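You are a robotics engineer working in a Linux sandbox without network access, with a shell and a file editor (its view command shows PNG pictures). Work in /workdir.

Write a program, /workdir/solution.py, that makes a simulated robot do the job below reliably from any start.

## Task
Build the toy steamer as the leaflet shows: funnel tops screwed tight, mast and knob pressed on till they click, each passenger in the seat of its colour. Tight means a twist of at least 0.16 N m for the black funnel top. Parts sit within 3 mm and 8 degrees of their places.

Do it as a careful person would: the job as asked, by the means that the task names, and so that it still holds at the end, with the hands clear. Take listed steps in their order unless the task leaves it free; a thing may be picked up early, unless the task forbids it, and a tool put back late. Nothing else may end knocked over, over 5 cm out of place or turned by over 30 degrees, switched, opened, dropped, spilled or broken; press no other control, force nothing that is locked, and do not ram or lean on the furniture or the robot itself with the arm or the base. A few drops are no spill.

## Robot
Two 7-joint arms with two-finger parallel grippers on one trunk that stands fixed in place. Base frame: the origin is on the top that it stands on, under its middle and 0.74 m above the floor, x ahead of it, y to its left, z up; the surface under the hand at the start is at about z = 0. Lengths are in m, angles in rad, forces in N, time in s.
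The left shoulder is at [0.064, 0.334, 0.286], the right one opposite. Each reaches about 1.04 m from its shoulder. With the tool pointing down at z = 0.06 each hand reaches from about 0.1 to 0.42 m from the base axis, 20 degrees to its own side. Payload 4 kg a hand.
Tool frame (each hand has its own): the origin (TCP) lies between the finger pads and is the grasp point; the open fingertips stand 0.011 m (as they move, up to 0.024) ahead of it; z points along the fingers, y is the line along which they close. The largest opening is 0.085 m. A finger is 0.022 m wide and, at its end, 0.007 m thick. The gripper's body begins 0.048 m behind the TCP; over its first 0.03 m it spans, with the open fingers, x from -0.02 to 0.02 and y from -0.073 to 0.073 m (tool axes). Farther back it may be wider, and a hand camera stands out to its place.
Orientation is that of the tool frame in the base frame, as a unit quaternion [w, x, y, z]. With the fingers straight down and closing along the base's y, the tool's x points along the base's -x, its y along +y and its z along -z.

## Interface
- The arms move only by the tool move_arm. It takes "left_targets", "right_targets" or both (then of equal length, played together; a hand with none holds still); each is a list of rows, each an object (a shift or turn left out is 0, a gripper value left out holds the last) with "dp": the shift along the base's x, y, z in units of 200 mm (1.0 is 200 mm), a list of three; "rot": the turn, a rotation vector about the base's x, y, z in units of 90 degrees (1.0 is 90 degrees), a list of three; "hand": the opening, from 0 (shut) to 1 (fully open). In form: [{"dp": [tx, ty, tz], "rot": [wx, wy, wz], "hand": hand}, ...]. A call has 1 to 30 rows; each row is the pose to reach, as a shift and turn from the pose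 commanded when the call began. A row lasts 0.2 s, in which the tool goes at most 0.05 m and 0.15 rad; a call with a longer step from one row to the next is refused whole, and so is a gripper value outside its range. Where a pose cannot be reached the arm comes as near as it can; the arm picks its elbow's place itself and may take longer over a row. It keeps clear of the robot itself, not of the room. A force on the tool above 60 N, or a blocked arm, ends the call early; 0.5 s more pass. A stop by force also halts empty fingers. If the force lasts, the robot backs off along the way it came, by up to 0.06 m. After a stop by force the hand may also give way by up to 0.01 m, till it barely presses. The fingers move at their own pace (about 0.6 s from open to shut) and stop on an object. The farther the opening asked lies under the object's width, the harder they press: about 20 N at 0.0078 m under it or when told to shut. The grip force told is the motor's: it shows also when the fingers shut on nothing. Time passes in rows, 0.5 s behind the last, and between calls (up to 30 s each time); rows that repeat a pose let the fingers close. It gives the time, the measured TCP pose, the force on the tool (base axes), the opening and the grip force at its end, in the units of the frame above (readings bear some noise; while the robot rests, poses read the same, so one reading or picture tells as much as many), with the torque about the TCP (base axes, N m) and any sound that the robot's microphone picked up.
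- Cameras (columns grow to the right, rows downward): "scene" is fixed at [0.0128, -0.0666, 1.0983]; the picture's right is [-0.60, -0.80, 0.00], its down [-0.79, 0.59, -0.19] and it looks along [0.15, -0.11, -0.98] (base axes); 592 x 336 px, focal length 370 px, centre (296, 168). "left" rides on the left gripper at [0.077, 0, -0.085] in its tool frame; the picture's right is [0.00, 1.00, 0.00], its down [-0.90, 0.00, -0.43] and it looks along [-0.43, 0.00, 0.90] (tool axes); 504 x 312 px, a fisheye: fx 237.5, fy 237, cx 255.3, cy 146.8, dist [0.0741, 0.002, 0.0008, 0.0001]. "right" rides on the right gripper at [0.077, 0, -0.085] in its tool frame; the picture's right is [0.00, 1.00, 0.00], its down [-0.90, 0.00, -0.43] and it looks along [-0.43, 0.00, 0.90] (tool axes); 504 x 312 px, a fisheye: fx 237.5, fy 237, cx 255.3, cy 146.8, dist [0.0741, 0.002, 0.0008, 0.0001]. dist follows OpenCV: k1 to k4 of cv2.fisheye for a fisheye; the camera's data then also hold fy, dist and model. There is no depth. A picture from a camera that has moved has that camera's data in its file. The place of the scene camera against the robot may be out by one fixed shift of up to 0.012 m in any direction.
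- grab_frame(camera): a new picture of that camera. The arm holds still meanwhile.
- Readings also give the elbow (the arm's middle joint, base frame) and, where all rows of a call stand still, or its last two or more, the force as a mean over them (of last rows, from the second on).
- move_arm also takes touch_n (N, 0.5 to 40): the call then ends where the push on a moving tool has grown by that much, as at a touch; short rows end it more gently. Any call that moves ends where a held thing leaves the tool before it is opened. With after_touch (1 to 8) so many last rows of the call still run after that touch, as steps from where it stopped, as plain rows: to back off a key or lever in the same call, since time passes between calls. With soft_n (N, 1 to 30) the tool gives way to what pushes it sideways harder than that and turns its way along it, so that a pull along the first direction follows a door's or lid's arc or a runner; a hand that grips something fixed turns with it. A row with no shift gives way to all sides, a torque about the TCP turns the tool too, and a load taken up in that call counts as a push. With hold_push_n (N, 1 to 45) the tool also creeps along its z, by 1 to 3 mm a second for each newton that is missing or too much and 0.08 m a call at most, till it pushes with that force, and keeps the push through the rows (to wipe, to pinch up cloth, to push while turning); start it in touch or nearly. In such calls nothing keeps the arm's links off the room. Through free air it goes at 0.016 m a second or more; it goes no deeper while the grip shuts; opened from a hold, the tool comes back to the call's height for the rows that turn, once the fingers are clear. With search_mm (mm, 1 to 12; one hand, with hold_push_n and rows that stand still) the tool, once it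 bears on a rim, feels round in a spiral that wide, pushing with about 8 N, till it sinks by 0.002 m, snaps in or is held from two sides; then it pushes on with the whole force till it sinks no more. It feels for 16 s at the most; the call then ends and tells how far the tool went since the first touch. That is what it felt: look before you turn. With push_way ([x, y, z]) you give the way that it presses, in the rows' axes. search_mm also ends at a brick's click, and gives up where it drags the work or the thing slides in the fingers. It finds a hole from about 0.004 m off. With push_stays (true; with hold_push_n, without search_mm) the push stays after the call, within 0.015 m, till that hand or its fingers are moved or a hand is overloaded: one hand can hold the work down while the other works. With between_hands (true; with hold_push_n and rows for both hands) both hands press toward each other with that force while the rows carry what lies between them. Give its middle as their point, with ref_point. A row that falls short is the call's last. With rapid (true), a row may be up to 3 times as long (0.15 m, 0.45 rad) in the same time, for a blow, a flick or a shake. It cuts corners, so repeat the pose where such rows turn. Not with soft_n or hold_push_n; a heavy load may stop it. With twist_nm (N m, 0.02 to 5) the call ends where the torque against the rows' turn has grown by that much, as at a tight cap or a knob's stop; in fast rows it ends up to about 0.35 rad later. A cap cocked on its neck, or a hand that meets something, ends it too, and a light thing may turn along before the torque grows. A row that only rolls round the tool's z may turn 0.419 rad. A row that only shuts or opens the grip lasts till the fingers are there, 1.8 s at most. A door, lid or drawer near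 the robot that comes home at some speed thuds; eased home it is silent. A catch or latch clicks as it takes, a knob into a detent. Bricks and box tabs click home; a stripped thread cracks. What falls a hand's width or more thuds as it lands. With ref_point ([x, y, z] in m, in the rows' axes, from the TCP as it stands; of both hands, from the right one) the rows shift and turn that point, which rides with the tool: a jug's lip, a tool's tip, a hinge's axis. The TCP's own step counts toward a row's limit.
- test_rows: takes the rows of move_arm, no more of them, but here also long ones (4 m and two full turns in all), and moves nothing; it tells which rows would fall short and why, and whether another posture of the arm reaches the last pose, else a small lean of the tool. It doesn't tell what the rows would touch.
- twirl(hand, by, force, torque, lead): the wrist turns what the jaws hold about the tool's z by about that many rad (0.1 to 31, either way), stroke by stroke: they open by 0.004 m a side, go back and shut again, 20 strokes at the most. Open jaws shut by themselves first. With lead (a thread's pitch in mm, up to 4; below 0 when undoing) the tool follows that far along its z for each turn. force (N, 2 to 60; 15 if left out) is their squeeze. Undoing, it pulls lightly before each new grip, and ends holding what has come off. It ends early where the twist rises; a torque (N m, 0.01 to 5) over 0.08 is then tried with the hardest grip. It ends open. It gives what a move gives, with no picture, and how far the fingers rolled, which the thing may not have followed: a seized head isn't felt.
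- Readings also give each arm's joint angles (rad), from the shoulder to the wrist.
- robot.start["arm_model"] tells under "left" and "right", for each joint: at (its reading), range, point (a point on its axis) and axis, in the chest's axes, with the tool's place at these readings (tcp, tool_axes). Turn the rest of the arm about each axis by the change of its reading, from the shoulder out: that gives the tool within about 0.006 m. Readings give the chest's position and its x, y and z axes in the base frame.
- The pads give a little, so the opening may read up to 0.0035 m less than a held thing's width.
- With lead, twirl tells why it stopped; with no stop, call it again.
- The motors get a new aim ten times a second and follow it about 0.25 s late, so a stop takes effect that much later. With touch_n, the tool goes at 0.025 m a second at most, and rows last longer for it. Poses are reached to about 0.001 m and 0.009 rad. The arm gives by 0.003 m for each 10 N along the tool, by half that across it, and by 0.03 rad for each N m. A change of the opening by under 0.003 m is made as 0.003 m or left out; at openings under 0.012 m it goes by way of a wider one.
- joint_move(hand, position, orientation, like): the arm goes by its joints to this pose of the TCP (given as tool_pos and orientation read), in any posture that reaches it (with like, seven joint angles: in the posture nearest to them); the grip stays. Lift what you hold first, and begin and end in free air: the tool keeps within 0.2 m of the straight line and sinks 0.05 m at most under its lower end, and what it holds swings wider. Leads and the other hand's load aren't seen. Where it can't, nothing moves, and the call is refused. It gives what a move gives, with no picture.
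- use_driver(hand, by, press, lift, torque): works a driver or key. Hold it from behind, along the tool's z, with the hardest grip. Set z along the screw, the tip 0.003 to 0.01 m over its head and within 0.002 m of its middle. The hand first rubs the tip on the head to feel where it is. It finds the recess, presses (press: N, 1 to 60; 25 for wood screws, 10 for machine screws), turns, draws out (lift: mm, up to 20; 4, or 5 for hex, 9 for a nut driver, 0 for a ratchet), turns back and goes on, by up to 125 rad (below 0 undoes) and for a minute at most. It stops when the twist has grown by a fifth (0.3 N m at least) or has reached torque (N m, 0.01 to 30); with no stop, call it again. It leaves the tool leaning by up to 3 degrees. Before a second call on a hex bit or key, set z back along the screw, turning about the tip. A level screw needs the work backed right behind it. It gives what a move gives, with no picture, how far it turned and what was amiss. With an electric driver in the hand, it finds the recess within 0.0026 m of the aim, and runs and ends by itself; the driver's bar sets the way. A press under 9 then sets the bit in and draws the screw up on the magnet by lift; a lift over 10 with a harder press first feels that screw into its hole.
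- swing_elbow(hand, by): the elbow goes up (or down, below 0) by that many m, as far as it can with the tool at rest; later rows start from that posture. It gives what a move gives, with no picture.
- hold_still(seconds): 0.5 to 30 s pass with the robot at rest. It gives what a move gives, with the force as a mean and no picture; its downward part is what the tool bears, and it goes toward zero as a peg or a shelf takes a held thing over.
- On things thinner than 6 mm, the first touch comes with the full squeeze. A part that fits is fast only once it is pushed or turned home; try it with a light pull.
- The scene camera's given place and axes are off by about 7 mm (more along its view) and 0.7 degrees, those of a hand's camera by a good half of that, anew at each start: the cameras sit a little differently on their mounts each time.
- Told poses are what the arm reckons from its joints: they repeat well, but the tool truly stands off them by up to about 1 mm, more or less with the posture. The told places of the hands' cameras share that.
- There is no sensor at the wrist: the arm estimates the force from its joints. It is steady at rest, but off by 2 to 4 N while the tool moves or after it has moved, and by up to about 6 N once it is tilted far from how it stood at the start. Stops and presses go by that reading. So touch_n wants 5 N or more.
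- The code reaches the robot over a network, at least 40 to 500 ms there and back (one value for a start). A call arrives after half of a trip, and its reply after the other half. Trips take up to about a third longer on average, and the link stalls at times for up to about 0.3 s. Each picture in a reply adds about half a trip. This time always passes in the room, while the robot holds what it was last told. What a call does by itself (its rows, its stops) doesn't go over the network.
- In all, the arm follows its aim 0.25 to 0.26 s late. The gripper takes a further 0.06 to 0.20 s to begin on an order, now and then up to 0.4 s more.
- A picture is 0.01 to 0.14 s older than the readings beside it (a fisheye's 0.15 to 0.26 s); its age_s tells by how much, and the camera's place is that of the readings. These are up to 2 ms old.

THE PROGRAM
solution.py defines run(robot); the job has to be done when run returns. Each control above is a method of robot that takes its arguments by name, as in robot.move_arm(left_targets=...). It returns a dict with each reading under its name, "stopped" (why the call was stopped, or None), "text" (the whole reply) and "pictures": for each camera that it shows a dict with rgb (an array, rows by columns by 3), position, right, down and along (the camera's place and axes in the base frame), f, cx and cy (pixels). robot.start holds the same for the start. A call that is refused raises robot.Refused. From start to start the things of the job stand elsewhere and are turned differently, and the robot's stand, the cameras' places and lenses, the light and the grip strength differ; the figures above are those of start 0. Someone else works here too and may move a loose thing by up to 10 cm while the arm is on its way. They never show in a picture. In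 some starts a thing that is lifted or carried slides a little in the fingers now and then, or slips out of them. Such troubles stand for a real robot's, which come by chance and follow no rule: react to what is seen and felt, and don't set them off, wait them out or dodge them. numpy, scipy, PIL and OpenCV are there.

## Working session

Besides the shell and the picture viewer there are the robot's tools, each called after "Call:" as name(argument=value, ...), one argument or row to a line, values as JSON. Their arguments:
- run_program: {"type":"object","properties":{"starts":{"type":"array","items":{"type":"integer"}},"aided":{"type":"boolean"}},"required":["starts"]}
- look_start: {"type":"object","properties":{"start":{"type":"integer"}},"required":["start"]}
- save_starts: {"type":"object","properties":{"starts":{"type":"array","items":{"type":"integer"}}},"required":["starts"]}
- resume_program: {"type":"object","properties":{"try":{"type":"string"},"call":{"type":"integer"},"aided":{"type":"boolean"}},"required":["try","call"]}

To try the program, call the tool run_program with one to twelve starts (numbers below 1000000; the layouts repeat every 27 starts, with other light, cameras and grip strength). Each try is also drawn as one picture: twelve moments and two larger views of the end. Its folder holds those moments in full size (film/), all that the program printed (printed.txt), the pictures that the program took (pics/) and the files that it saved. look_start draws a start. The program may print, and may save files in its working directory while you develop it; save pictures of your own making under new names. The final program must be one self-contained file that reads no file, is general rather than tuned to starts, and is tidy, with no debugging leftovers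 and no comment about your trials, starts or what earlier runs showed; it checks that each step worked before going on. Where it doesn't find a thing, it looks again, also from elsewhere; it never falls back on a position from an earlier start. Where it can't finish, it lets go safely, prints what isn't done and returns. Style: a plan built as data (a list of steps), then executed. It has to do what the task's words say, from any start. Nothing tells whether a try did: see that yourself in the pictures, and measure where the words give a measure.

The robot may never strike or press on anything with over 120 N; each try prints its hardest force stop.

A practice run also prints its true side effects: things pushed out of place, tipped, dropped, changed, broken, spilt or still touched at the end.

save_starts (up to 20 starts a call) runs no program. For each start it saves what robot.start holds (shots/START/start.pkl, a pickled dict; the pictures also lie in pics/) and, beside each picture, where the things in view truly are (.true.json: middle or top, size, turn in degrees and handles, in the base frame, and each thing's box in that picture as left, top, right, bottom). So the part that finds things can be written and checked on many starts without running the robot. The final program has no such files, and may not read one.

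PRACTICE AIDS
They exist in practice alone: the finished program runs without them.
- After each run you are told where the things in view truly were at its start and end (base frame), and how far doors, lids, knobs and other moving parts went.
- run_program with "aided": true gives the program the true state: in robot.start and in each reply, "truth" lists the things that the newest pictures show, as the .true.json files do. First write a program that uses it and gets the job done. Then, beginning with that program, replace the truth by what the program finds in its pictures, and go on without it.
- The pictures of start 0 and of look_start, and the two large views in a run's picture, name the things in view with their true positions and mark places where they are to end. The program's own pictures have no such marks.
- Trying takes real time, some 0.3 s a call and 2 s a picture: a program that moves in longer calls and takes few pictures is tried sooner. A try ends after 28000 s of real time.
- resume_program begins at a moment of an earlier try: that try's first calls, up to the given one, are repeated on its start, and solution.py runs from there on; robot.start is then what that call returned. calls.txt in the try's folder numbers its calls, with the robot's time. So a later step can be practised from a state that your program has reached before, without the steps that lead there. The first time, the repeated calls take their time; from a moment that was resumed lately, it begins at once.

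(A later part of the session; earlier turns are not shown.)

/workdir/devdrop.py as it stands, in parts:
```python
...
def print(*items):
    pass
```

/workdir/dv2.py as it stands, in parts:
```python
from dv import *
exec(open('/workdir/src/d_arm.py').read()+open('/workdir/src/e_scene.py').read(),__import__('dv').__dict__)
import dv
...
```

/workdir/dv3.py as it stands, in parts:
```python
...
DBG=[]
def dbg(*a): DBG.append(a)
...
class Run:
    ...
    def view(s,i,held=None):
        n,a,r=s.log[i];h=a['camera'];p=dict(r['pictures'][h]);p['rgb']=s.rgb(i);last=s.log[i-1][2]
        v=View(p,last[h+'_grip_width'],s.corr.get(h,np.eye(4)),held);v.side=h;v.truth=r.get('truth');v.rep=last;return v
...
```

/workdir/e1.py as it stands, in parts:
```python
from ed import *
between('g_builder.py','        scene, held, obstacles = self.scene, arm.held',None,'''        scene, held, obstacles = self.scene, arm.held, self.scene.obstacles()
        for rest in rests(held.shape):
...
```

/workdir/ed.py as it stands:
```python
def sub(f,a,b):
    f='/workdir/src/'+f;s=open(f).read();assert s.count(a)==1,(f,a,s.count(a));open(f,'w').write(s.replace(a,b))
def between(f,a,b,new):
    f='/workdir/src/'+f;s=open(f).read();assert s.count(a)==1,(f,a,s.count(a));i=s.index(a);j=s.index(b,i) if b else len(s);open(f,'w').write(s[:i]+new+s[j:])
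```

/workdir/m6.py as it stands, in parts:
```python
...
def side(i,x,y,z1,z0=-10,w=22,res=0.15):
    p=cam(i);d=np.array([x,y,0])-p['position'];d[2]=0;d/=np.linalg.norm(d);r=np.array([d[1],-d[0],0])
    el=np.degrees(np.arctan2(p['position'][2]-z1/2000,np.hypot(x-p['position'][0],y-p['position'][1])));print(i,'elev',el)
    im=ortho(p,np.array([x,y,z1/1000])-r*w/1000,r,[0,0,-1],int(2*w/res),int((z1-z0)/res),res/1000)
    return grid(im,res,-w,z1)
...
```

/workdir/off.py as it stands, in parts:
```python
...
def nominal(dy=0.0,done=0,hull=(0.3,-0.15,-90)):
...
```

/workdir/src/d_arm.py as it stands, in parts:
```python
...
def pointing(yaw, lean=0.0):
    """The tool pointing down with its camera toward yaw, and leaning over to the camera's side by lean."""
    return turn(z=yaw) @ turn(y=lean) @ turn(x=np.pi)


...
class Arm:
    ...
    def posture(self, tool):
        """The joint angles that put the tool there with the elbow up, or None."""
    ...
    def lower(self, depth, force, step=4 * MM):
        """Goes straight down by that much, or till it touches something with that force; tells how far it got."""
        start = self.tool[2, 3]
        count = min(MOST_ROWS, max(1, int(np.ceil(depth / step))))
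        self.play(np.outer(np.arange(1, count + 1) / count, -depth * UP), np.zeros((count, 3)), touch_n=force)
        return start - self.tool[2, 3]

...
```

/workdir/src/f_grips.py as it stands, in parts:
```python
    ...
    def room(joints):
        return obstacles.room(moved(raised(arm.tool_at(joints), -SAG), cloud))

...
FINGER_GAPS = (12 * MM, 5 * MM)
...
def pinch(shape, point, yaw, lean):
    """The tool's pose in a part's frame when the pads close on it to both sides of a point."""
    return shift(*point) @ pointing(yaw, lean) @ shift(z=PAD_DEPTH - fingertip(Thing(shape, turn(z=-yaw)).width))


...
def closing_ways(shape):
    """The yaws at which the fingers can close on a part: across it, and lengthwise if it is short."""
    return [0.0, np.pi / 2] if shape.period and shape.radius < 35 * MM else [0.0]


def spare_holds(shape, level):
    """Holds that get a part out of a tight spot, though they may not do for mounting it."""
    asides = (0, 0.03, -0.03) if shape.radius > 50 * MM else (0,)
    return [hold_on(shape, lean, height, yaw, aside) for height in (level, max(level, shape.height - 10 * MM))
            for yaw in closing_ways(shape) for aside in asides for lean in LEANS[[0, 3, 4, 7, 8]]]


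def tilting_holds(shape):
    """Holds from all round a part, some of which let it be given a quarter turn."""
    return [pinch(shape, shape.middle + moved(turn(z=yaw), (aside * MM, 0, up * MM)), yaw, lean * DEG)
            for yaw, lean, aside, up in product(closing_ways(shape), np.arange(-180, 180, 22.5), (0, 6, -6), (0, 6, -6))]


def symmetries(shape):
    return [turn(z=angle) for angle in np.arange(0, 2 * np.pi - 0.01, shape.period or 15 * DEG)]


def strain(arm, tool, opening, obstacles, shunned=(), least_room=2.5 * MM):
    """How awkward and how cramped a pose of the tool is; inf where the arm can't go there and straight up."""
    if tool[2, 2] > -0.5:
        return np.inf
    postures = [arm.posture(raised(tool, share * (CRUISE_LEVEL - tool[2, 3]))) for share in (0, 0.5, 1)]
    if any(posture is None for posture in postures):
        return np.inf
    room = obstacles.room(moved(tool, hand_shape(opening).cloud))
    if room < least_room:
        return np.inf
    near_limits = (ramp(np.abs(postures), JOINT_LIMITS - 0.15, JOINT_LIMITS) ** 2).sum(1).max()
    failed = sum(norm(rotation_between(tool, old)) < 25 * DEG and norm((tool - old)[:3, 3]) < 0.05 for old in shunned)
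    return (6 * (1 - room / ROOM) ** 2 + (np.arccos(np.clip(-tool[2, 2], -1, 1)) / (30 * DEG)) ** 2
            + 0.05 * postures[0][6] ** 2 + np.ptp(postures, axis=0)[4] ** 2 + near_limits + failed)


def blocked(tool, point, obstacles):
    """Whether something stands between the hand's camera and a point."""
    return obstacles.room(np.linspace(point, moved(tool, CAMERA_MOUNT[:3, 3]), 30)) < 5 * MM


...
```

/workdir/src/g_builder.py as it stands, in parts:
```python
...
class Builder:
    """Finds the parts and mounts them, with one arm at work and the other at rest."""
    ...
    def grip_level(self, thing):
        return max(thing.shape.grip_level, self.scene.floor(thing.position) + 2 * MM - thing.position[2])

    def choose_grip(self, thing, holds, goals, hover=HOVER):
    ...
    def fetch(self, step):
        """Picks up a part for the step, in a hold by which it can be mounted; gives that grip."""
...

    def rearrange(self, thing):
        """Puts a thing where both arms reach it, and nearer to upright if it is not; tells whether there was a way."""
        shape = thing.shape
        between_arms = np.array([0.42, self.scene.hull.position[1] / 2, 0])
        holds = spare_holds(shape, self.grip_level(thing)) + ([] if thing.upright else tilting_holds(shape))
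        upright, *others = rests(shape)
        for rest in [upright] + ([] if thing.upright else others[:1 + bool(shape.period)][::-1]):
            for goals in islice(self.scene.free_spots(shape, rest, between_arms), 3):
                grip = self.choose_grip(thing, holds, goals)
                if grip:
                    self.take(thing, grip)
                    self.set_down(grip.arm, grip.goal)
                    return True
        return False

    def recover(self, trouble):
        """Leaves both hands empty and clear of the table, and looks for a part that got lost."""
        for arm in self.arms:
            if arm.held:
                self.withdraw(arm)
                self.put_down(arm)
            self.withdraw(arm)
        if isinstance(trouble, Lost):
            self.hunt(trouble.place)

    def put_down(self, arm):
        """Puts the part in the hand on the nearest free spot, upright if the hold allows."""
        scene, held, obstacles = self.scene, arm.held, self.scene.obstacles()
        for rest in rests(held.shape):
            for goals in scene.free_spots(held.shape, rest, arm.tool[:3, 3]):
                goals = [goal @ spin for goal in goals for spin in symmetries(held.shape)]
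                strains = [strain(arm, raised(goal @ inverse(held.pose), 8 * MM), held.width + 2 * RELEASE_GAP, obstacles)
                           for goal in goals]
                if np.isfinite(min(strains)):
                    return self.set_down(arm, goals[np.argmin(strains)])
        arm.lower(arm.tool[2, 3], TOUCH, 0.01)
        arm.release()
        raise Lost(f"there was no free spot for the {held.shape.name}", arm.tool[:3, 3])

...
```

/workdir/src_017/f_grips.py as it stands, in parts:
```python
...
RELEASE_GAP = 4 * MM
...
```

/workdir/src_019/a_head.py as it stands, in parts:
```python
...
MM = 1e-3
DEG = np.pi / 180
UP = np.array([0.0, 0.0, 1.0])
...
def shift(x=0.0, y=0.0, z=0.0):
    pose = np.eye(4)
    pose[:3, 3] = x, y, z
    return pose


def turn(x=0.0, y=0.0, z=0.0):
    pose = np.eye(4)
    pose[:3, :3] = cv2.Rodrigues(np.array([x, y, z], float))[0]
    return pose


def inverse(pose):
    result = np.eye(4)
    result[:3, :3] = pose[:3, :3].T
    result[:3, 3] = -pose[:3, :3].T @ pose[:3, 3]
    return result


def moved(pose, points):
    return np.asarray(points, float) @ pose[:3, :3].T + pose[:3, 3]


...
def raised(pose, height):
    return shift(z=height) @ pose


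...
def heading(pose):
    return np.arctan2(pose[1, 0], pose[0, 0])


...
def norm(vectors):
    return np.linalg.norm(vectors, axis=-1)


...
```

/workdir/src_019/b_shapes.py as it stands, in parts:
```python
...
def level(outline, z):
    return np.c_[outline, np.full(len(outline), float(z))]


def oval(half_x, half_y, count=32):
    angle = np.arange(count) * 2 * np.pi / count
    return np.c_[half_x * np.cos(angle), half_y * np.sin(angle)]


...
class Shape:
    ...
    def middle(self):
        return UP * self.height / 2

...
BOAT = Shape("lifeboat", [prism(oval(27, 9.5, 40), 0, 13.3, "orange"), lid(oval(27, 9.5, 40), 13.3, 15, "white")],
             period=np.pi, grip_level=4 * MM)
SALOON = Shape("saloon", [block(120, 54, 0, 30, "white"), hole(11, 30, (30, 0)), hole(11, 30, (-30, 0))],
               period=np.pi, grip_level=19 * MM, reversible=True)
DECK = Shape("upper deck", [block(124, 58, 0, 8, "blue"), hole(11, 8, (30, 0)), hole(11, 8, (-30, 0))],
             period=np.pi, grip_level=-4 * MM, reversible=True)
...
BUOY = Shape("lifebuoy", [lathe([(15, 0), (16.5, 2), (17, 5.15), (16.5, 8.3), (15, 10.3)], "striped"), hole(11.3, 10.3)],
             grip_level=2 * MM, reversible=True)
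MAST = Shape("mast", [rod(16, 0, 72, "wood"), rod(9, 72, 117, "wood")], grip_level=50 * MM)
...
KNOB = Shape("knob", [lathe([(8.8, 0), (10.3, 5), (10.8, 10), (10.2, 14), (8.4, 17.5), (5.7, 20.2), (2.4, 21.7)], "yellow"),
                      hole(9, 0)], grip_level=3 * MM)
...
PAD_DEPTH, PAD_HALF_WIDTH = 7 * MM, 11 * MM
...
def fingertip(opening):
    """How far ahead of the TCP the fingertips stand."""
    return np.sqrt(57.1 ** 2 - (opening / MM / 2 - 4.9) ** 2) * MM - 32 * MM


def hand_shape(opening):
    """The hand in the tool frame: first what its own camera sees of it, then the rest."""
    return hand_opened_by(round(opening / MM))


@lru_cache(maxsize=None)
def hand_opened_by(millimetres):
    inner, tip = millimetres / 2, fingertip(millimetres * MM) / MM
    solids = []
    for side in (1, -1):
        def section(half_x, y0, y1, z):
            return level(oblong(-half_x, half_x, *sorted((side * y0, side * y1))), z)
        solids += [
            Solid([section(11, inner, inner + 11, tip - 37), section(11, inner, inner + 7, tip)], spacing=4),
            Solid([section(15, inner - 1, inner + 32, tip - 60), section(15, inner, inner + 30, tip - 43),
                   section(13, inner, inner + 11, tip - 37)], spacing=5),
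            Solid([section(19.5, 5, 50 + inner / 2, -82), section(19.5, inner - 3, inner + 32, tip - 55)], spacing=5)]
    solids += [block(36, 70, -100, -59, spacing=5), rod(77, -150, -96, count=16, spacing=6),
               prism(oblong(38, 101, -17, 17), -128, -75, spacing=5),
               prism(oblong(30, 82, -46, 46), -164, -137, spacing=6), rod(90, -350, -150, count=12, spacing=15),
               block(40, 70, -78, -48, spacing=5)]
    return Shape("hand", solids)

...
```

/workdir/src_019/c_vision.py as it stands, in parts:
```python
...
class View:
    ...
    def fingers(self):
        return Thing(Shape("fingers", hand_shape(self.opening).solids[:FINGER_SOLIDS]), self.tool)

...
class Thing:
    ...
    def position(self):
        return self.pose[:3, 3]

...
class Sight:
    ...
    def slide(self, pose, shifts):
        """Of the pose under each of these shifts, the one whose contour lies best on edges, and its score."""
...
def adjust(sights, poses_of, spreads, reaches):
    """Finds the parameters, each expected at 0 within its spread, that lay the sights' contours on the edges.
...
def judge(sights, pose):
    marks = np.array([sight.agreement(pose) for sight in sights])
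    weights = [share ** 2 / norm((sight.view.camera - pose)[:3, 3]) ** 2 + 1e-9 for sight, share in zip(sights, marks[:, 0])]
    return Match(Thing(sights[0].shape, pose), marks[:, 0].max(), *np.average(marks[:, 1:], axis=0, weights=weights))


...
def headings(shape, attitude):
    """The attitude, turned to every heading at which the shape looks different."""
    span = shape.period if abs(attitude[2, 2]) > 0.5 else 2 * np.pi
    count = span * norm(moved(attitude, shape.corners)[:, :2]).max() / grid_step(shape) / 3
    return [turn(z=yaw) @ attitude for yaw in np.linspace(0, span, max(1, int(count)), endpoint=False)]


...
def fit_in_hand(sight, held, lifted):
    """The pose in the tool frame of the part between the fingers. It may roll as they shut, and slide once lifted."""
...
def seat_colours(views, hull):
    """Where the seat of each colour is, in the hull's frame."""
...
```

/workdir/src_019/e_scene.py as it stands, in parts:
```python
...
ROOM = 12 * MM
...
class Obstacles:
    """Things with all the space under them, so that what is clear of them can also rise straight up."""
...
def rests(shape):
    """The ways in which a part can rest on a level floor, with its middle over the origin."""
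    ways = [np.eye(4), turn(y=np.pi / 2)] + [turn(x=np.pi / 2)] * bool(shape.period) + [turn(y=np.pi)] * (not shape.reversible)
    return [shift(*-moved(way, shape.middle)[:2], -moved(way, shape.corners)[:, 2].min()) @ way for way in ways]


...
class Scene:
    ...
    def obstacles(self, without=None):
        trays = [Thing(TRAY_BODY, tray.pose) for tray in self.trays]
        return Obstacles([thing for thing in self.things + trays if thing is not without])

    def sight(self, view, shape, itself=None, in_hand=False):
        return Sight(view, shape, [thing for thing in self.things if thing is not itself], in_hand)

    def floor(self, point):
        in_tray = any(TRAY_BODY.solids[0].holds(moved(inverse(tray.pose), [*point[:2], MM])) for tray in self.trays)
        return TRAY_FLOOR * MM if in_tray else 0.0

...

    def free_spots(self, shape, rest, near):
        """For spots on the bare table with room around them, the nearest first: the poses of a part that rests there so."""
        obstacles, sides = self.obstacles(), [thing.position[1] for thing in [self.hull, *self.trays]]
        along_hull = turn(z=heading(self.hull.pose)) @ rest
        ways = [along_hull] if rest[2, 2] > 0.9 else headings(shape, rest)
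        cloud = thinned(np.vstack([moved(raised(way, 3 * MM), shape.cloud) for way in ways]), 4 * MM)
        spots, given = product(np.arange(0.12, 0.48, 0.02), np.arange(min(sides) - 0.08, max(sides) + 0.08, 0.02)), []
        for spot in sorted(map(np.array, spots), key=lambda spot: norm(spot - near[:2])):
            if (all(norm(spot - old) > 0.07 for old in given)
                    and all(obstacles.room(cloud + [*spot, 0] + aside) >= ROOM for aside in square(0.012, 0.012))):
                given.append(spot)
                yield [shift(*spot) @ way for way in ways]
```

```bash
cd /workdir && awk '/===== green/{p=1} p' runs/019_start12/dbg.txt | grep -v ">>" | cut -c1-130 | head -24;  for s in 017_start25 019_start7 019_start23; do awk '/===== green/{p=1} p' runs/$s/dbg.txt | grep "grip " | cut -c1-130; done
```

```text
 601 ===== green passenger (63, -42)
 601 grip right [ 304.74 -567.34   68.96] yaw -45.00 lean -0.00 open 41.80 cost 0.00
 601 grip right [420.   -75.01  63.96] yaw 30.22 lean -0.00 open 41.80 cost 0.00
 601 cross right 0.14 [ 0.3  -0.57  0.16]
 605 look green passenger [-0.06  0.07  0.  ] [1.00 e0.82 c0.93]
 609 look green passenger [-0.1  -0.09  0.  ] [1.00 e0.78 c0.75]
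 612 shut 17.50 [-0.04 -0.08  0.23]
 613 gripped [ 0.1  -0.1  -0.01] [0.82 e0.59 c0.65]
 614 cross right 0.10 [ 0.42 -0.07  0.1 ]
 617 in hand [-0.02  0.28  0.17] [0.81 e0.69 c0.81]
 621 grip left [420.01 -78.13  40.49] yaw -89.78 lean 10.00 open 41.80 cost 2.32
 621 grip left [ 254.97 -214.11   80.49] yaw -164.78 lean 10.00 open 41.80 cost 2.32
 621 cross right 0.13 [ 0.29 -0.6   0.3 ]
 622 cross left 0.16 [ 0.42 -0.08  0.16]
 626 look green passenger [-0.18 -1.12  0.  ] [1.00 e0.76 c1.00]
 630 look green passenger [-0.31  0.41  0.  ] [1.00 e0.75 c0.80]
 633 shut 18.00 [ 0.34  0.23 -0.38]
 634 gripped [-0.02 -0.51 -0.01] [0.70 e0.79 c0.53]
 636 cross left 0.21 [ 0.26 -0.21  0.21]
 640 hull [-0.91 -0.1   0.  ] -0.02 [0.67 e0.73 c0.86]
 640 in hand [-0.06 -0.12 -0.1 ] [0.69 e0.70 c0.64]
 640 line up [-0.99 -0.47  0.39] [ 0.    0.   -0.02] [ 0.06  0.52 -0.05]
 644 hull [-0.18 -0.    0.  ] -0.01 [0.61 e0.82 c0.91]
 644 in hand [0.02 0.08 0.11] [0.69 e0.67 c0.67]
 611 grip right [ 304.05 -566.49   43.95] yaw 0.00 lean -0.00 open 42.00 cost 0.03
 611 grip right [420.   -74.46  38.95] yaw 29.99 lean -0.00 open 42.00 cost 0.03
 628 grip left [419.67 -78.13  40.48] yaw -90.01 lean 10.00 open 42.00 cost 2.32
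 628 grip left [ 255.36 -212.91   80.48] yaw -165.01 lean 10.00 open 42.00 cost 2.32
 607 grip right [ 303.37 -517.35   44.82] yaw 0.00 lean -5.00 open 41.80 cost 3.12
 607 grip right [ 257.02 -163.22   79.82] yaw 14.99 lean -5.00 open 41.80 cost 3.12
 618 grip right [ 302.4  -517.48   44.82] yaw 0.00 lean -5.00 open 41.80 cost 3.16
 618 grip right [ 256.   -163.53   79.82] yaw 14.48 lean -5.00 open 41.80 cost 3.16
```

```bash
cd /workdir && python - <<'E'
from ed import *
between('c_vision.py','def fit_in_hand(','def seat_colours(','''def fit_in_hand(sight, held, lifted):
    """The pose in the tool frame of the part between the fingers. It may roll as they shut, and slide once lifted."""
    tool = sight.view.tool
    expected, axes = tool @ held.pose, turn(z=heading(tool))[:3, :3]

    def refined(way, spreads):
        pose = expected if way is None else sight.slide(expected, np.outer(np.arange(-12, 13) * MM, way))[0]
        change = adjust([sight], lambda values: [shift(*axes @ values) @ pose], np.array(spreads) * MM, (3, 2, 1.5, 1.5))
        return judge([sight], shift(*axes @ change) @ pose)

    stayed = refined(None, (0.1, 0.4, 0.1))
    shifted = refined(UP, (0.1, 0.4, 5)) if lifted else refined(axes[:, 0], (2, 0.4, 0.05))
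    if lifted and norm(shifted.thing.position - expected[:3, 3]) > 1.5 * MM:
        shifted = refined(UP, (4, 0.4, 4))
    match = shifted if shifted.on_edges > max(0.55, stayed.on_edges + 0.1) else stayed
    dbg("in hand" if lifted else "gripped", axes.T @ (match.thing.pose - expected)[:3, 3] * 1000, match)  #DBG
    return inverse(tool) @ match.thing.pose if match.on_edges > 0.4 else held.pose


''')
E
sed -n '/^def pinch/,/^def symmetries/p' src/f_grips.py | head -5; python - <<'E'
exec(open('/workdir/off.py').read())
B,plan=nominal(done=4);ob=B.scene.obstacles();a=B.arms[0];t=shift(0.4,0,0.03)@pointing(0,0.5)
import cProfile,pstats
print(len(hand_shape(0.04).cloud),len(ob.planes))
for f in (lambda:a.posture(t),lambda:ob.room(moved(t,hand_shape(0.04).cloud)),lambda:strain(a,t,0.04,ob),lambda:B.scene.obstacles()):
    t0=time.time()
    for _ in range(50): f()
    print((time.time()-t0)/50*1000,'ms')
E
```

```text
def pinch(shape, point, yaw, lean):
    """The tool's pose in a part's frame when the pads close on it to both sides of a point."""
    return shift(*point) @ pointing(yaw, lean) @ shift(z=PAD_DEPTH - fingertip(Thing(shape, turn(z=-yaw)).width))


4479 103
0.05501747131347656 ms
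0.8617544174194336 ms
1.040964126586914 ms
3.152127265930176 ms
```

```bash
cd /workdir && python - <<'E'
from ed import *
between('e_scene.py','    def free_spots(',None,'''    def free_spots(self, near, without=None):
        """Spots on the bare table with some room around them, the nearest first."""
        obstacles, sides = self.obstacles(without), [thing.position[1] for thing in [self.hull, *self.trays]]
        disc = np.vstack([level(oval(radius, radius, 16), 3 * MM) for radius in (5 * MM, 20 * MM, 35 * MM)])
        spots, given = product(np.arange(0.12, 0.48, 0.02), np.arange(min(sides) - 0.08, max(sides) + 0.08, 0.02), [0]), []
        for spot in sorted(map(np.array, spots), key=lambda spot: norm(spot - near)):
            if all(norm(spot - old) > 0.07 for old in given) and obstacles.room(disc + spot) >= ROOM:
                given.append(spot)
                yield spot

    def resting_at(self, spot, shape, attitudes, without=None):
        """The poses in those of the attitudes in which a part has room all round on a spot."""
        obstacles, poses = self.obstacles(without), [shift(*spot) @ attitude for attitude in attitudes]
        return [pose for pose in poses if obstacles.room(moved(pose, shape.cloud) * [1, 1, 0] + 3 * MM * UP) >= ROOM]


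''')
between('f_grips.py','def tilting_holds(','def symmetries(','''@lru_cache(maxsize=None)
def tilting_holds(shape):
    """Holds from all round a part, some of which let it be given a quarter turn."""
    def clear(hold):
        hand = moved(hold, hand_shape(narrow_opening(shape, hold)).cloud)
        return not any(solid.holds(hand, 3 * MM).any() for solid in shape.solids)

    holds = [pinch(shape, shape.middle + moved(turn(z=yaw), (aside * MM, 0, up * MM)), yaw, lean * DEG)
             for yaw, lean, aside, up in product(closing_ways(shape), np.arange(-180, 180, 15), (0, 6, -6), (0, 6, -6))]
    return [hold for hold in holds if clear(hold)]


def narrow_opening(shape, hold):
    return Thing(shape, inverse(hold)).width + 2 * FINGER_GAPS[-1]


''')
sub('f_grips.py','''    if tool[2, 2] > -0.5:
        return np.inf
''','''    if tool[2, 2] > -0.4 or (hand_shape(opening).corners @ tool[2, :3]).min() < -tool[2, 3]:
        return np.inf
''')
sub('f_grips.py','''def blocked(tool''','''def usable(arm, shape, poses, holds, obstacles):
    """Those of the holds in which the arm can have a part at one of the poses."""
    spun = [pose @ spin for pose in poses for spin in symmetries(shape)]
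    return (hold for hold, opening in ((hold, narrow_opening(shape, hold)) for hold in holds)
            if any(np.isfinite(strain(arm, pose @ hold, opening, obstacles)) for pose in spun))


def blocked(tool''')
with open('/workdir/src/f_grips.py','a') as f: f.write('''def stopovers(arms, thing, scene):
    """Lists of poses at which to put a thing on its way to the hull: upright ones, then ones it can be stood up from."""
    shape, (upright, *others) = thing.shape, rests(thing.shape)
    between_arms, along_hull = np.array([0.42, scene.hull.position[1] / 2, 0]), turn(z=heading(scene.hull.pose))
    if thing.upright:
        for spot in islice(scene.free_spots(between_arms), 4):
            yield scene.resting_at(spot, shape, [along_hull])
        return
    obstacles, spots = scene.obstacles(thing), list(islice(scene.free_spots(between_arms, thing), 6))
    goals = [scene.resting_at(spot, shape, headings(shape, upright), thing) for spot in spots]
    yield from goals
    for rest in others[bool(shape.period):]:
        for index, spot in enumerate(spots):
            turning = [(arm, list(usable(arm, shape, goals[index], tilting_holds(shape), obstacles))) for arm in arms]
            goals[index] = [pose for pose in scene.resting_at(spot, shape, headings(shape, rest), thing)
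                            if any(True for arm, holds in turning for _ in usable(arm, shape, [pose], holds, obstacles))]
            yield goals[index]


''')
between('g_builder.py','    def rearrange(','    def recover(','''    def rearrange(self, thing):
        """Puts a thing where both arms reach it, and nearer to upright if it is not; tells whether there was a way."""
        holds = spare_holds(thing.shape, self.grip_level(thing)) + ([] if thing.upright else tilting_holds(thing.shape))
        holds = [hold for arm in self.arms for hold in usable(arm, thing.shape, [thing.pose], holds, self.scene.obstacles())]
        holds = list({id(hold): hold for hold in holds}.values())
        for goals in stopovers(self.arms, thing, self.scene) if holds else []:
            grip = goals and self.choose_grip(thing, holds, goals)
            if grip:
                self.take(thing, grip)
                self.set_down(grip.arm, grip.goal)
                return True
        return False

''')
between('g_builder.py','        for rest in rests(held.shape):','        arm.lower(arm.tool[2, 3]','''        for rest, spot in product(rests(held.shape), list(scene.free_spots(arm.tool[:3, 3]))):
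            goals = [goal @ spin for goal in scene.resting_at(spot, held.shape, headings(held.shape, rest))
                     for spin in symmetries(held.shape)]
            strains = [strain(arm, raised(goal @ inverse(held.pose), 8 * MM), held.width + 2 * RELEASE_GAP, obstacles)
                       for goal in goals]
            if np.isfinite(strains).any():
                return self.set_down(arm, goals[np.argmin(strains)])
''')
E
tail -c 300 src/e_scene.py | cat -A | tail -4; cat > t27.py <<'E'
# kinematic Monte Carlo of fetch(): part at random rest/place; counts regrasps.  args: seed N mode(up|any) [steps]
exec(open('off.py').read())
import sys
rng=np.random.default_rng(int(sys.argv[1]));N=int(sys.argv[2]);mode=sys.argv[3];KS=eval(sys.argv[4]) if len(sys.argv)>4 else list(range(20))
def take(self,thing,grip): self.scene.loose.remove(thing);grip.arm.held=Thing(thing.shape,inverse(grip.hold));self.n.append(grip.arm.side[0])
def set_down(self,arm,goal):
    g=shift(*rng.normal(0,0.002,2))@goal;self.scene.loose.append(Thing(arm.held.shape,g));arm.held=None;self.n[-1]+='%d'%round(np.arccos(g[2,2].clip(-1,1))/DEG)
Builder.take=take;Builder.set_down=set_down
n=ok=0;T=[]
while n<N:
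    k=int(rng.choice(KS));B,plan=nominal(rng.choice([-0.05,0,0.05]),done=k,hull=(rng.uniform(0.3,0.315),rng.uniform(-0.18,-0.15),rng.uniform(-93,-87)));S=B.scene;st=plan[k];th=S.loose[0];sh=th.shape;B.n=[]
    RS=rests(sh);RS=[r for j,r in enumerate(RS) if not (j==1 and sh in (BOAT,SALOON,DECK)) and not (r[2,2]<-0.9 and sh in (MAST,KNOB)) and not (j==2 and sh is DECK)]
    r=RS[0] if mode=='up' or len(RS)==1 else RS[rng.integers(1,len(RS))]
    sh_=rng.uniform(0,1)*(mode!='up');a=rng.uniform(0,2*np.pi);xy=(1-sh_)*th.position[:2]+sh_*S.hull.position[:2]+rng.uniform(0.03,0.1)*np.array([np.cos(a),np.sin(a)])
    th.pose=shift(*xy,S.floor(xy))@turn(z=rng.uniform(-np.pi,np.pi))@r
    pts=moved(raised(th.pose,0.003),sh.cloud)
    if S.obstacles(without=th).room(pts)<0.0005: continue
    for o in S.loose[1:]:
        if o.shape is sh: S.loose.remove(o);S.parts.remove(sh)
    n+=1;t0=time.time()
    try: B.fetch(st);res='ok';ok+=1
    except Trouble as e: res='FAIL'
    T.append(time.time()-t0)
    if res!='ok' or len(B.n)>4 or T[-1]>60: print(res,k,sh.name,((xy-[0,S.trays[0].position[1]-0.195])*1000).round(),'t%d'%round(np.arccos(r[2,2].clip(-1,1))/DEG),'room %.0f'%(1000*S.obstacles(without=th).room(pts)),B.n,round(T[-1]),flush=True)
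print(ok,'of',n,'time',np.mean(T).round(1),np.max(T).round(1))
E
timeout 550 python t27.py 1 60 up > o1.txt & timeout 550 python t27.py 2 30 any > o2.txt; wait; cat o1.txt o2.txt
```

```text
        obstacles, poses = self.obstacles(without), [shift(*spot) @ attitude for attitude in attitudes]$
        return [pose for pose in poses if obstacles.room(moved(pose, shape.cloud) * [1, 1, 0] + 3 * MM * UP) >= ROOM]$
$
$
60 of 60 time 0.6 3.6
FAIL 12 lifebuoy [215. -42.] t90 room 12 [] 1
FAIL 8 funnel band [ 262. -342.] t90 room 12 [] 0
FAIL 12 lifebuoy [ 392. -117.] t90 room 12 [] 0
FAIL 0 lifeboat [281.  36.] t90 room 11 [] 1
FAIL 11 funnel top [ 356. -461.] t180 room 12 ['r0'] 1
FAIL 11 funnel top [ 388. -458.] t180 room 12 [] 0
FAIL 10 funnel top [ 324. -413.] t90 room 12 [] 0
FAIL 11 funnel top [ 438. -323.] t90 room 12 [] 0
FAIL 9 funnel band [ 321. -438.] t90 room 12 ['r0'] 0
FAIL 15 knob [ 344. -395.] t90 room 5 [] 0
ok 16 blue passenger [ 245. -290.] t180 room 7 ['l180', 'l90', 'l0', 'l'] 78
FAIL 8 funnel band [ 368. -267.] t90 room 1 [] 0
19 of 30 time 9.0 78.0
```

```bash
cd /workdir && python - <<'E'
from ed import *
sub('f_grips.py','return not any(solid.holds(hand, 3 * MM).any() for solid in shape.solids)','return not any(solid.holds(hand, 3 * MM).any() for solid in shape.solids if not solid.flat)')
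E
timeout 560 python t27.py 3 45 any > o1.txt & timeout 560 python t27.py 2 45 any > o2.txt; wait; cat o1.txt o2.txt
```

```text
FAIL 12 lifebuoy [228. -40.] t90 room 12 ['l90', 'l90', 'l90', 'l90', 'l90'] 65
FAIL 2 saloon [437. 164.] t90 room 12 [] 0
FAIL 4 cabin [247.  18.] t90 room 10 [] 1
FAIL 15 knob [ 273. -362.] t90 room 3 [] 2
FAIL 12 lifebuoy [229.  10.] t90 room 12 ['l90', 'l90', 'l90', 'l90', 'l90'] 60
ok 18 yellow passenger [ 223. -231.] t180 room 12 ['r90', 'l0', 'l'] 65
FAIL 2 saloon [403.   8.] t90 room 5 [] 0
FAIL 12 lifebuoy [215. -42.] t90 room 12 ['l90', 'l90', 'l90', 'l90', 'l90'] 57
FAIL 8 funnel band [ 332. -349.] t90 room 1 [] 1
FAIL 12 lifebuoy [274.  56.] t90 room 5 ['l90', 'l90', 'l90', 'l90', 'l90'] 62
FAIL 12 lifebuoy [ 220. -110.] t90 room 12 ['l90', 'l90', 'l90', 'l90', 'l90'] 52
FAIL 12 lifebuoy [369. -62.] t90 room 1 [] 1
FAIL 3 upper deck [295.  41.] t0 room 5 ['l0'] 1
ok 16 blue passenger [ 245. -290.] t180 room 7 ['l180', 'l90', 'l0', 'l'] 99
FAIL 8 funnel band [ 368. -267.] t90 room 1 [] 0
```

```bash
cd /workdir && grep -H -B1 "TROUBLE.*slipped" runs/01[3-7]_*/dbg.txt runs/019_*/dbg.txt | cut -c6-170; for r in 013 014 015 016 017 019; do echo $r $(ls -d runs/${r}_* | wc -l) starts $(cat runs/${r}_*/dbg.txt | grep -c " shut ") grips; done; python - <<'E'
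import pickle,glob
for f in sorted(glob.glob('/workdir/runs/018_*/dbg.txt')):
    L=open(f).read().split('\n');print(f[14:-8],sum(' DROP ' in l for l in L),sum('slipped' in l for l in L),sum(' shut ' in l for l in L))
E
```

```text
015_start14/dbg.txt- 132   >> move_arm None stopped in row 4 (left hand): the held thing left the tool; the commanded pose is now the measured one
015_start14/dbg.txt: 132 TROUBLE the saloon slipped out of the fingers

015_start3/dbg.txt- 140   >> joint_move None stopped (left hand): the held thing left the tool; the commanded pose is now the measured one
015_start3/dbg.txt: 140 TROUBLE the saloon slipped out of the fingers

015_start3/dbg.txt- 163   >> move_arm None stopped in row 4 (left hand): the held thing left the tool; the commanded pose is now the measured one
015_start3/dbg.txt: 163 TROUBLE the saloon slipped out of the fingers

016_start25/dbg.txt- 277   >> joint_move None stopped (left hand): the held thing left the tool; the commanded pose is now the measured one
016_start25/dbg.txt: 278 TROUBLE the funnel slipped out of the fingers
013 2 starts 0 grips
014 1 starts 8 grips
015 6 starts 29 grips
016 4 starts 57 grips
017 8 starts 136 grips
019 12 starts 189 grips
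018_start0 8 8 18
018_start11 5 6 24
018_start2 6 6 31
018_start4 7 6 48
018_start5 10 11 54
018_start6 9 9 37
```

```bash
cd /workdir && for s in 11 5 4; do grep -E " DROP |slipped" runs/018_start$s/dbg.txt | cut -c1-60 | tr '\n' '|' | sed 's/ slipped out of the fingers//g; s/TROUBLE the//g; s/share[^|]*//g'; echo; echo; done; grep -E "grip |shut|slipped" runs/015_start3/dbg.txt | tail -12 | cut -c1-120;  grep -B12 "slipped" runs/016_start25/dbg.txt | cut -c1-120
```

```text
  70 DROP lifeboat |  72  lifeboat| 136 DROP saloon | 138  saloon| 284 DROP cabin | 286  cabin| 333  cabin| 590 DROP knob | 592  knob| 729 DROP purple passenger | 731  purple passenger|

  68 DROP lifeboat |  70  lifeboat| 168 DROP lifeboat | 181  lifeboat| 294 DROP saloon | 296  saloon| 488 DROP cabin | 490  cabin| 644 DROP lifebuoy | 657  lifebuoy| 735 DROP mast | 737  mast| 865 DROP basket | 867  basket| 952 DROP knob | 954  knob|1052 DROP purple passenger |1054  purple passenger|1177 DROP yellow passenger |1190  yellow passenger|1259  yellow passenger|

  69 DROP lifeboat |  71  lifeboat| 245 DROP cabin | 247  cabin| 714 DROP funnel | 716  funnel| 951 DROP funnel band | 953  funnel band|1057 DROP lifebuoy |1086 DROP mast |1099  mast|1119 DROP blue passenger |1132  blue passenger|

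 137 shut 53.90 [-0.31 -0.04 -0.26]
 140 TROUBLE the saloon slipped out of the fingers
 149 grip left [416.87 -37.64  40.2 ] yaw -88.95 lean -0.00 open 78.00 cost 2.92
 149 grip left [ 298.91 -181.37   79.65] yaw -90.08 lean -0.00 open 78.00 cost 2.92
 161 shut 53.90 [-0.04  0.16 -0.04]
 163 TROUBLE the saloon slipped out of the fingers
 171 grip left [419.02 -38.79  39.55] yaw -87.84 lean -0.00 open 78.00 cost 2.91
 171 grip left [ 298.91 -181.37   79.65] yaw -90.08 lean -0.00 open 78.00 cost 2.91
 183 shut 53.90 [ 0.17  0.22 -0.11]
 199 grip left [368.99 149.64  31.  ] yaw -89.54 lean -20.00 open 82.00 cost 3.39
 199 grip left [ 299.21 -177.02   88.34] yaw -89.93 lean -20.00 open 82.00 cost 3.39
 212 shut 58.00 [ 0.55 -0.22 -0.29]
 261 hull [-0.15  0.05  0.  ] -0.00 [0.66 e0.88 c0.88]
 261 standing [ 0.12  0.05 -1.56] [0.58 e0.95 c0.89]
 261 ===== funnel (-48, 0)
 261 grip left [231.11 266.09  43.5 ] yaw -15.00 lean 20.00 open 54.00 cost 0.90
 261 grip left [ 303.24 -106.13  116.5 ] yaw -60.08 lean 20.00 open 54.00 cost 0.90
 262 cross left 0.19 [0.23 0.27 0.19]
 267 look funnel [-0.55  0.1   0.  ] [1.00 e0.97 c0.94]
 271 look funnel [-0.1  -0.23  0.  ] [1.00 e0.93 c0.98]
 274 shut 27.90 [-0.16  0.32 -0.33]
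 275 gripped [-0.96 -0.   -0.01] [1.00 e0.72 c0.97]
 276 cross left 0.07 [ 0.3  -0.11  0.23]
 277   >> joint_move None stopped (left hand): the held thing left the tool; the commanded pose is now the measured one
 278 TROUBLE the funnel slipped out of the fingers
```

```bash
cd /workdir && python - <<'E'
from ed import *
between('f_grips.py','def pinch(','def closing_ways(','''def pinch(shape, point, attitude):
    """The tool's pose in a part's frame when the pads close on it to both sides of a point."""
    return shift(*point) @ attitude @ shift(z=PAD_DEPTH - fingertip(Thing(shape, inverse(attitude)).width))


def hold_on(shape, lean, level, yaw=0.0, aside=0.0):
    """A hold on an upright part, with the fingertips at a level."""
    height = level + PAD_DEPTH * np.cos(lean) + PAD_HALF_WIDTH * abs(np.sin(lean))
    return pinch(shape, (aside, 0, height), pointing(yaw, lean))


''')
between('f_grips.py','    holds = [pinch(shape, shape.middle','    return [hold for hold in holds if clear','''    ways = [turn(z=yaw) for yaw in closing_ways(shape)] + [turn(x=np.pi / 2)] * int(shape.height < 60 * MM)
    holds = [pinch(shape, shape.middle + moved(way, (aside * MM, 0, up * MM)), way @ pointing(0, lean * DEG))
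             for way, lean, aside, up in product(ways, np.arange(-180, 180, 15), (0, 6, -6), (0, 6, -6))]
''')
E
cat > t28.py <<'E'
exec(open('off.py').read())
B,plan=nominal(done=12);S=B.scene;th=S.loose[0];th.pose=shift(0.22,-0.11)@rests(BUOY)[1]
for k,g in enumerate(stopovers(B.arms,th,S)):
    if g and g[0][2,2]<0.5: break
print(k,len(g),g[0][:3,3]);th.pose=g[0];sp=g[0][:3,3]
for a in B.arms:
    ob=S.obstacles(th);up=[shift(*th.middle[:2])]
    H=list(usable(a,BUOY,up,tilting_holds(BUOY),ob));H2=list(usable(a,BUOY,[th.pose],H,ob));H3=list(usable(a,BUOY,[th.pose],H,S.obstacles()))
    print(a.side,len(H),len(H2),len(H3))
    for h in H2[:6]:
        c=[(strain(a,th.pose@s@h,narrow_opening(BUOY,h),ob),s) for s in symmetries(BUOY)];c,s=min(c,key=lambda x:x[0]);t=th.pose@s@h
        print(c,np.arccos(-t[2,2])/DEG,np.arccos(-h[2,2])/DEG,Obstacles([th]).room(moved(t,hand_shape(narrow_opening(BUOY,h)).cloud))*1000)
print([ (s*1000).round() for s in islice(S.free_spots(np.array([0.42,-0.075,0]),th),6)])
E
python t28.py; python drops.py $(ls runs | grep ^018) | cut -c1-150
```

```text
6 3 [ 0.42 -0.08  0.02]
left 15 2 2
6.029692375064122 59.99999999999999 29.99999999999999 4.777330635880372
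4.8145464272571346 59.99999999999999 29.99999999999999 5.358230469701352
right 15 0 0
[array([420., -75.,   0.]), array([ 420., -155.,    0.]), array([420.,   5.,   0.]), array([ 420., -235.,    0.]), array([200.,   5.,   0.]), array([ 420., -315.,    0.])]
-- 018_start0
XX lifeboat @98 z80 [280,44,10] t90 | +10 [280,43,10] t90 e0.66 c0.76 | there is no way to take ~ 
ok saloon @123 z88  | +10 [437,216,20] t0 e0.93 c0.93 | 
XX upper dec @176 z140 [348,53,15] t9 | +10 [347,52,16] t0 e0.89 c0.96 | there is no way to take ~ 
ok wheelhous @227 z107 [452,-423,32] t0 | +10 [453,-422,32] t0 e0.81 c0.89 | 
ok lifebuoy @278 z104 [214,116,11] t0 | +10 [214,115,10] t0 e0.83 c1.00 | 
XX mast @329 z80  | +17 [276,-170,81] t86 e0.63 c0.99 | right arm did not get ther;~ or a thing beside it has;~ was not where 
ok blue pass @385 z98 [279,-441,14] t90 | +10 [280,-441,14] t90 e0.79 c0.72 | 
XX green pas @543 z98 [282,-250,49] t90 |  | ~ is nowhere to be seen
-- 018_start11
ok lifeboat @70 z89 [323,-80,48] t180 | +22 [-122,278,8] t0 e0.57 c0.76 | 
XX lifeboat  |  | right arm has no free way 
XX saloon @136 z174  | +10 [465,-73,15] t0 e0.95 c0.95 | left arm did not get there
XX cabin @284 z95 [314,-14,57] t88 | +35 [314,-13,58] t85 e0.92 c0.81 | left arm did not get there;~ or a thing beside it has
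XX knob @590 z99  | +10 [223,-528,16] t0 e0.88 c0.98 | ~ did not stay on;fingers did not close on ~;~ was not where it had be
ok purple pa @729 z61 [230,-494,30] t0 | +10 [231,-495,30] t0 e0.91 c0.96 | 
-- 018_start2
XX lifeboat @69 z124 [314,32,8] t0 | +10 [314,31,8] t0 e0.97 c0.77 | there is no way to take ~ 
XX lifeboat  |  | there is no way to take ~ 
XX upper dec @122 z172 [458,-33,4] t0 | +10 [459,-34,2] t0 e0.91 c1.00 | there is no way to take ~ 
XX cabin @147 z93 [308,352,21] t88 | +10 [308,352,21] t90 e0.74 c0.88 | ~ or a thing beside it has;there is no way to take ~ 
ok basket @616 z194 [372,-351,8] t180 | +9 [372,-351,8] t0 e0.88 c1.00 | right arm did not get ther
XX blue pass @757 z164 [422,59,9] t90 | +11 [423,58,9] t90 e0.77 c0.80 | there is no way to take ~ 
XX green pas @843 z145 [264,-256,65] t0 | +10 [265,-256,53] t178 e0.97 c0.80 | there is no way to take ~ 
-- 018_start4
XX lifeboat @69 z98 [426,-20,10] t90 | +10 [427,-21,10] t90 e0.69 c0.85 | fingers did not close on ~;~ or a thing beside it has;fingers did not 
XX lifeboat  |  | fingers did not close on ~;~ or a thing beside it has;fingers did not 
XX cabin @245 z82 [321,189,26] t88 | +10 [319,190,26] t90 e0.64 c0.60 | there is no way to take ~ 
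ok funnel @714 z170 [124,227,17] t0 |  | 
XX funnel  |  | ~ is nowhere to be seen
ok funnel ba @951 z171 [303,-240,100] t0 | +10 [304,-240,100] t2 e1.00 c1.00 | 
ok lifebuoy @1057 z111  |  | 
XX mast @1086 z102  | +19 [373,-354,8] t90 e0.90 c0.99 | there is no way to take ~ 
ok blue pass @1119 z107 [400,-132,9] t90 | +20 [401,-132,9] t90 e0.74 c0.82 | 
-- 018_start5
ok lifeboat @68 z104 [314,41,48] t0 | +10 [368,177,14] t90 e0.70 c0.65 | ~ was not where it had bee;left arm did not get there
XX lifeboat @168 z125 [268,-38,50] t90 | +28 [371,177,14] t90 e0.73 c0.68 | ~ or a thing beside it has;~ was not where it had bee
XX saloon @294 z167  | +10 [400,54,15] t0 e0.86 c0.89 | left arm did not get there
ok cabin @488 z99 [298,45,59] t24 | +64 [298,44,63] t31 e0.81 c0.71 | ~ is nowhere to be seen
XX lifebuoy @644 z106  | +20 [230,86,17] t90 e0.88 c0.92 | fingers did not close on ~;left arm did not get there;fingers did not 
ok mast @735 z99  | +10 [323,-232,58] t180 e0.76 c1.00 | ~ or a thing beside it has;left arm did not get there
ok basket @865 z128 [454,-478,18] t90 | +10 [454,-476,19] t90 e0.79 c0.94 | ~ or a thing beside it has
XX knob @952 z161  | +10 [310,-311,11] t0 e0.99 c1.00 | fingers did not close on ~;fingers met something on t
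ok purple pa @1052 z97 [174,-271,9] t90 | +10 [174,-270,9] t90 e0.80 c0.71 | 
XX yellow pa @1177 z124 [455,-206,9] t90 | +19 [456,-205,9] t90 e0.63 c0.90 | there is no way to take ~ 
-- 018_start6
ok saloon @140 z115  | +10 [422,89,31] t0 e0.88 c0.95 | ~ was not where it had bee
ok upper dec @216 z101 [359,125,17] t1 | +10 [359,126,17] t0 e0.99 c0.98 | 
XX cabin @269 z103 [308,-55,69] t100 | +19 [309,-54,67] t100 e0.76 c0.78 | there is no way to take ~ 
XX wheelhous @303 z69 [371,-418,33] t90 | +16 [370,-412,36] t84 e0.70 c0.84 | ~ was not where it had bee;there is no way to take ~ 
ok funnel @681 z99 [323,97,22] t0 | +10 [322,98,22] t0 e0.94 c1.00 | 
ok funnel @734 z132 [138,162,14] t90 | +10 [139,163,15] t90 e0.92 c0.82 | 
XX funnel ba @831 z125 [265,-326,14] t90 | +10 [264,-326,15] t90 e0.84 c0.98 | there is no way to take ~ 
XX funnel ba  |  | there is no way to take ~ 
ok lifebuoy @856 z111  | +10 [275,56,5] t0 e0.88 c1.00 | 
XX mast @909 z96  | +10 [254,-607,13] t90 e0.62 c1.00 | ~ or a thing beside it has;~ was not where it had bee;~ or a thing bes
```

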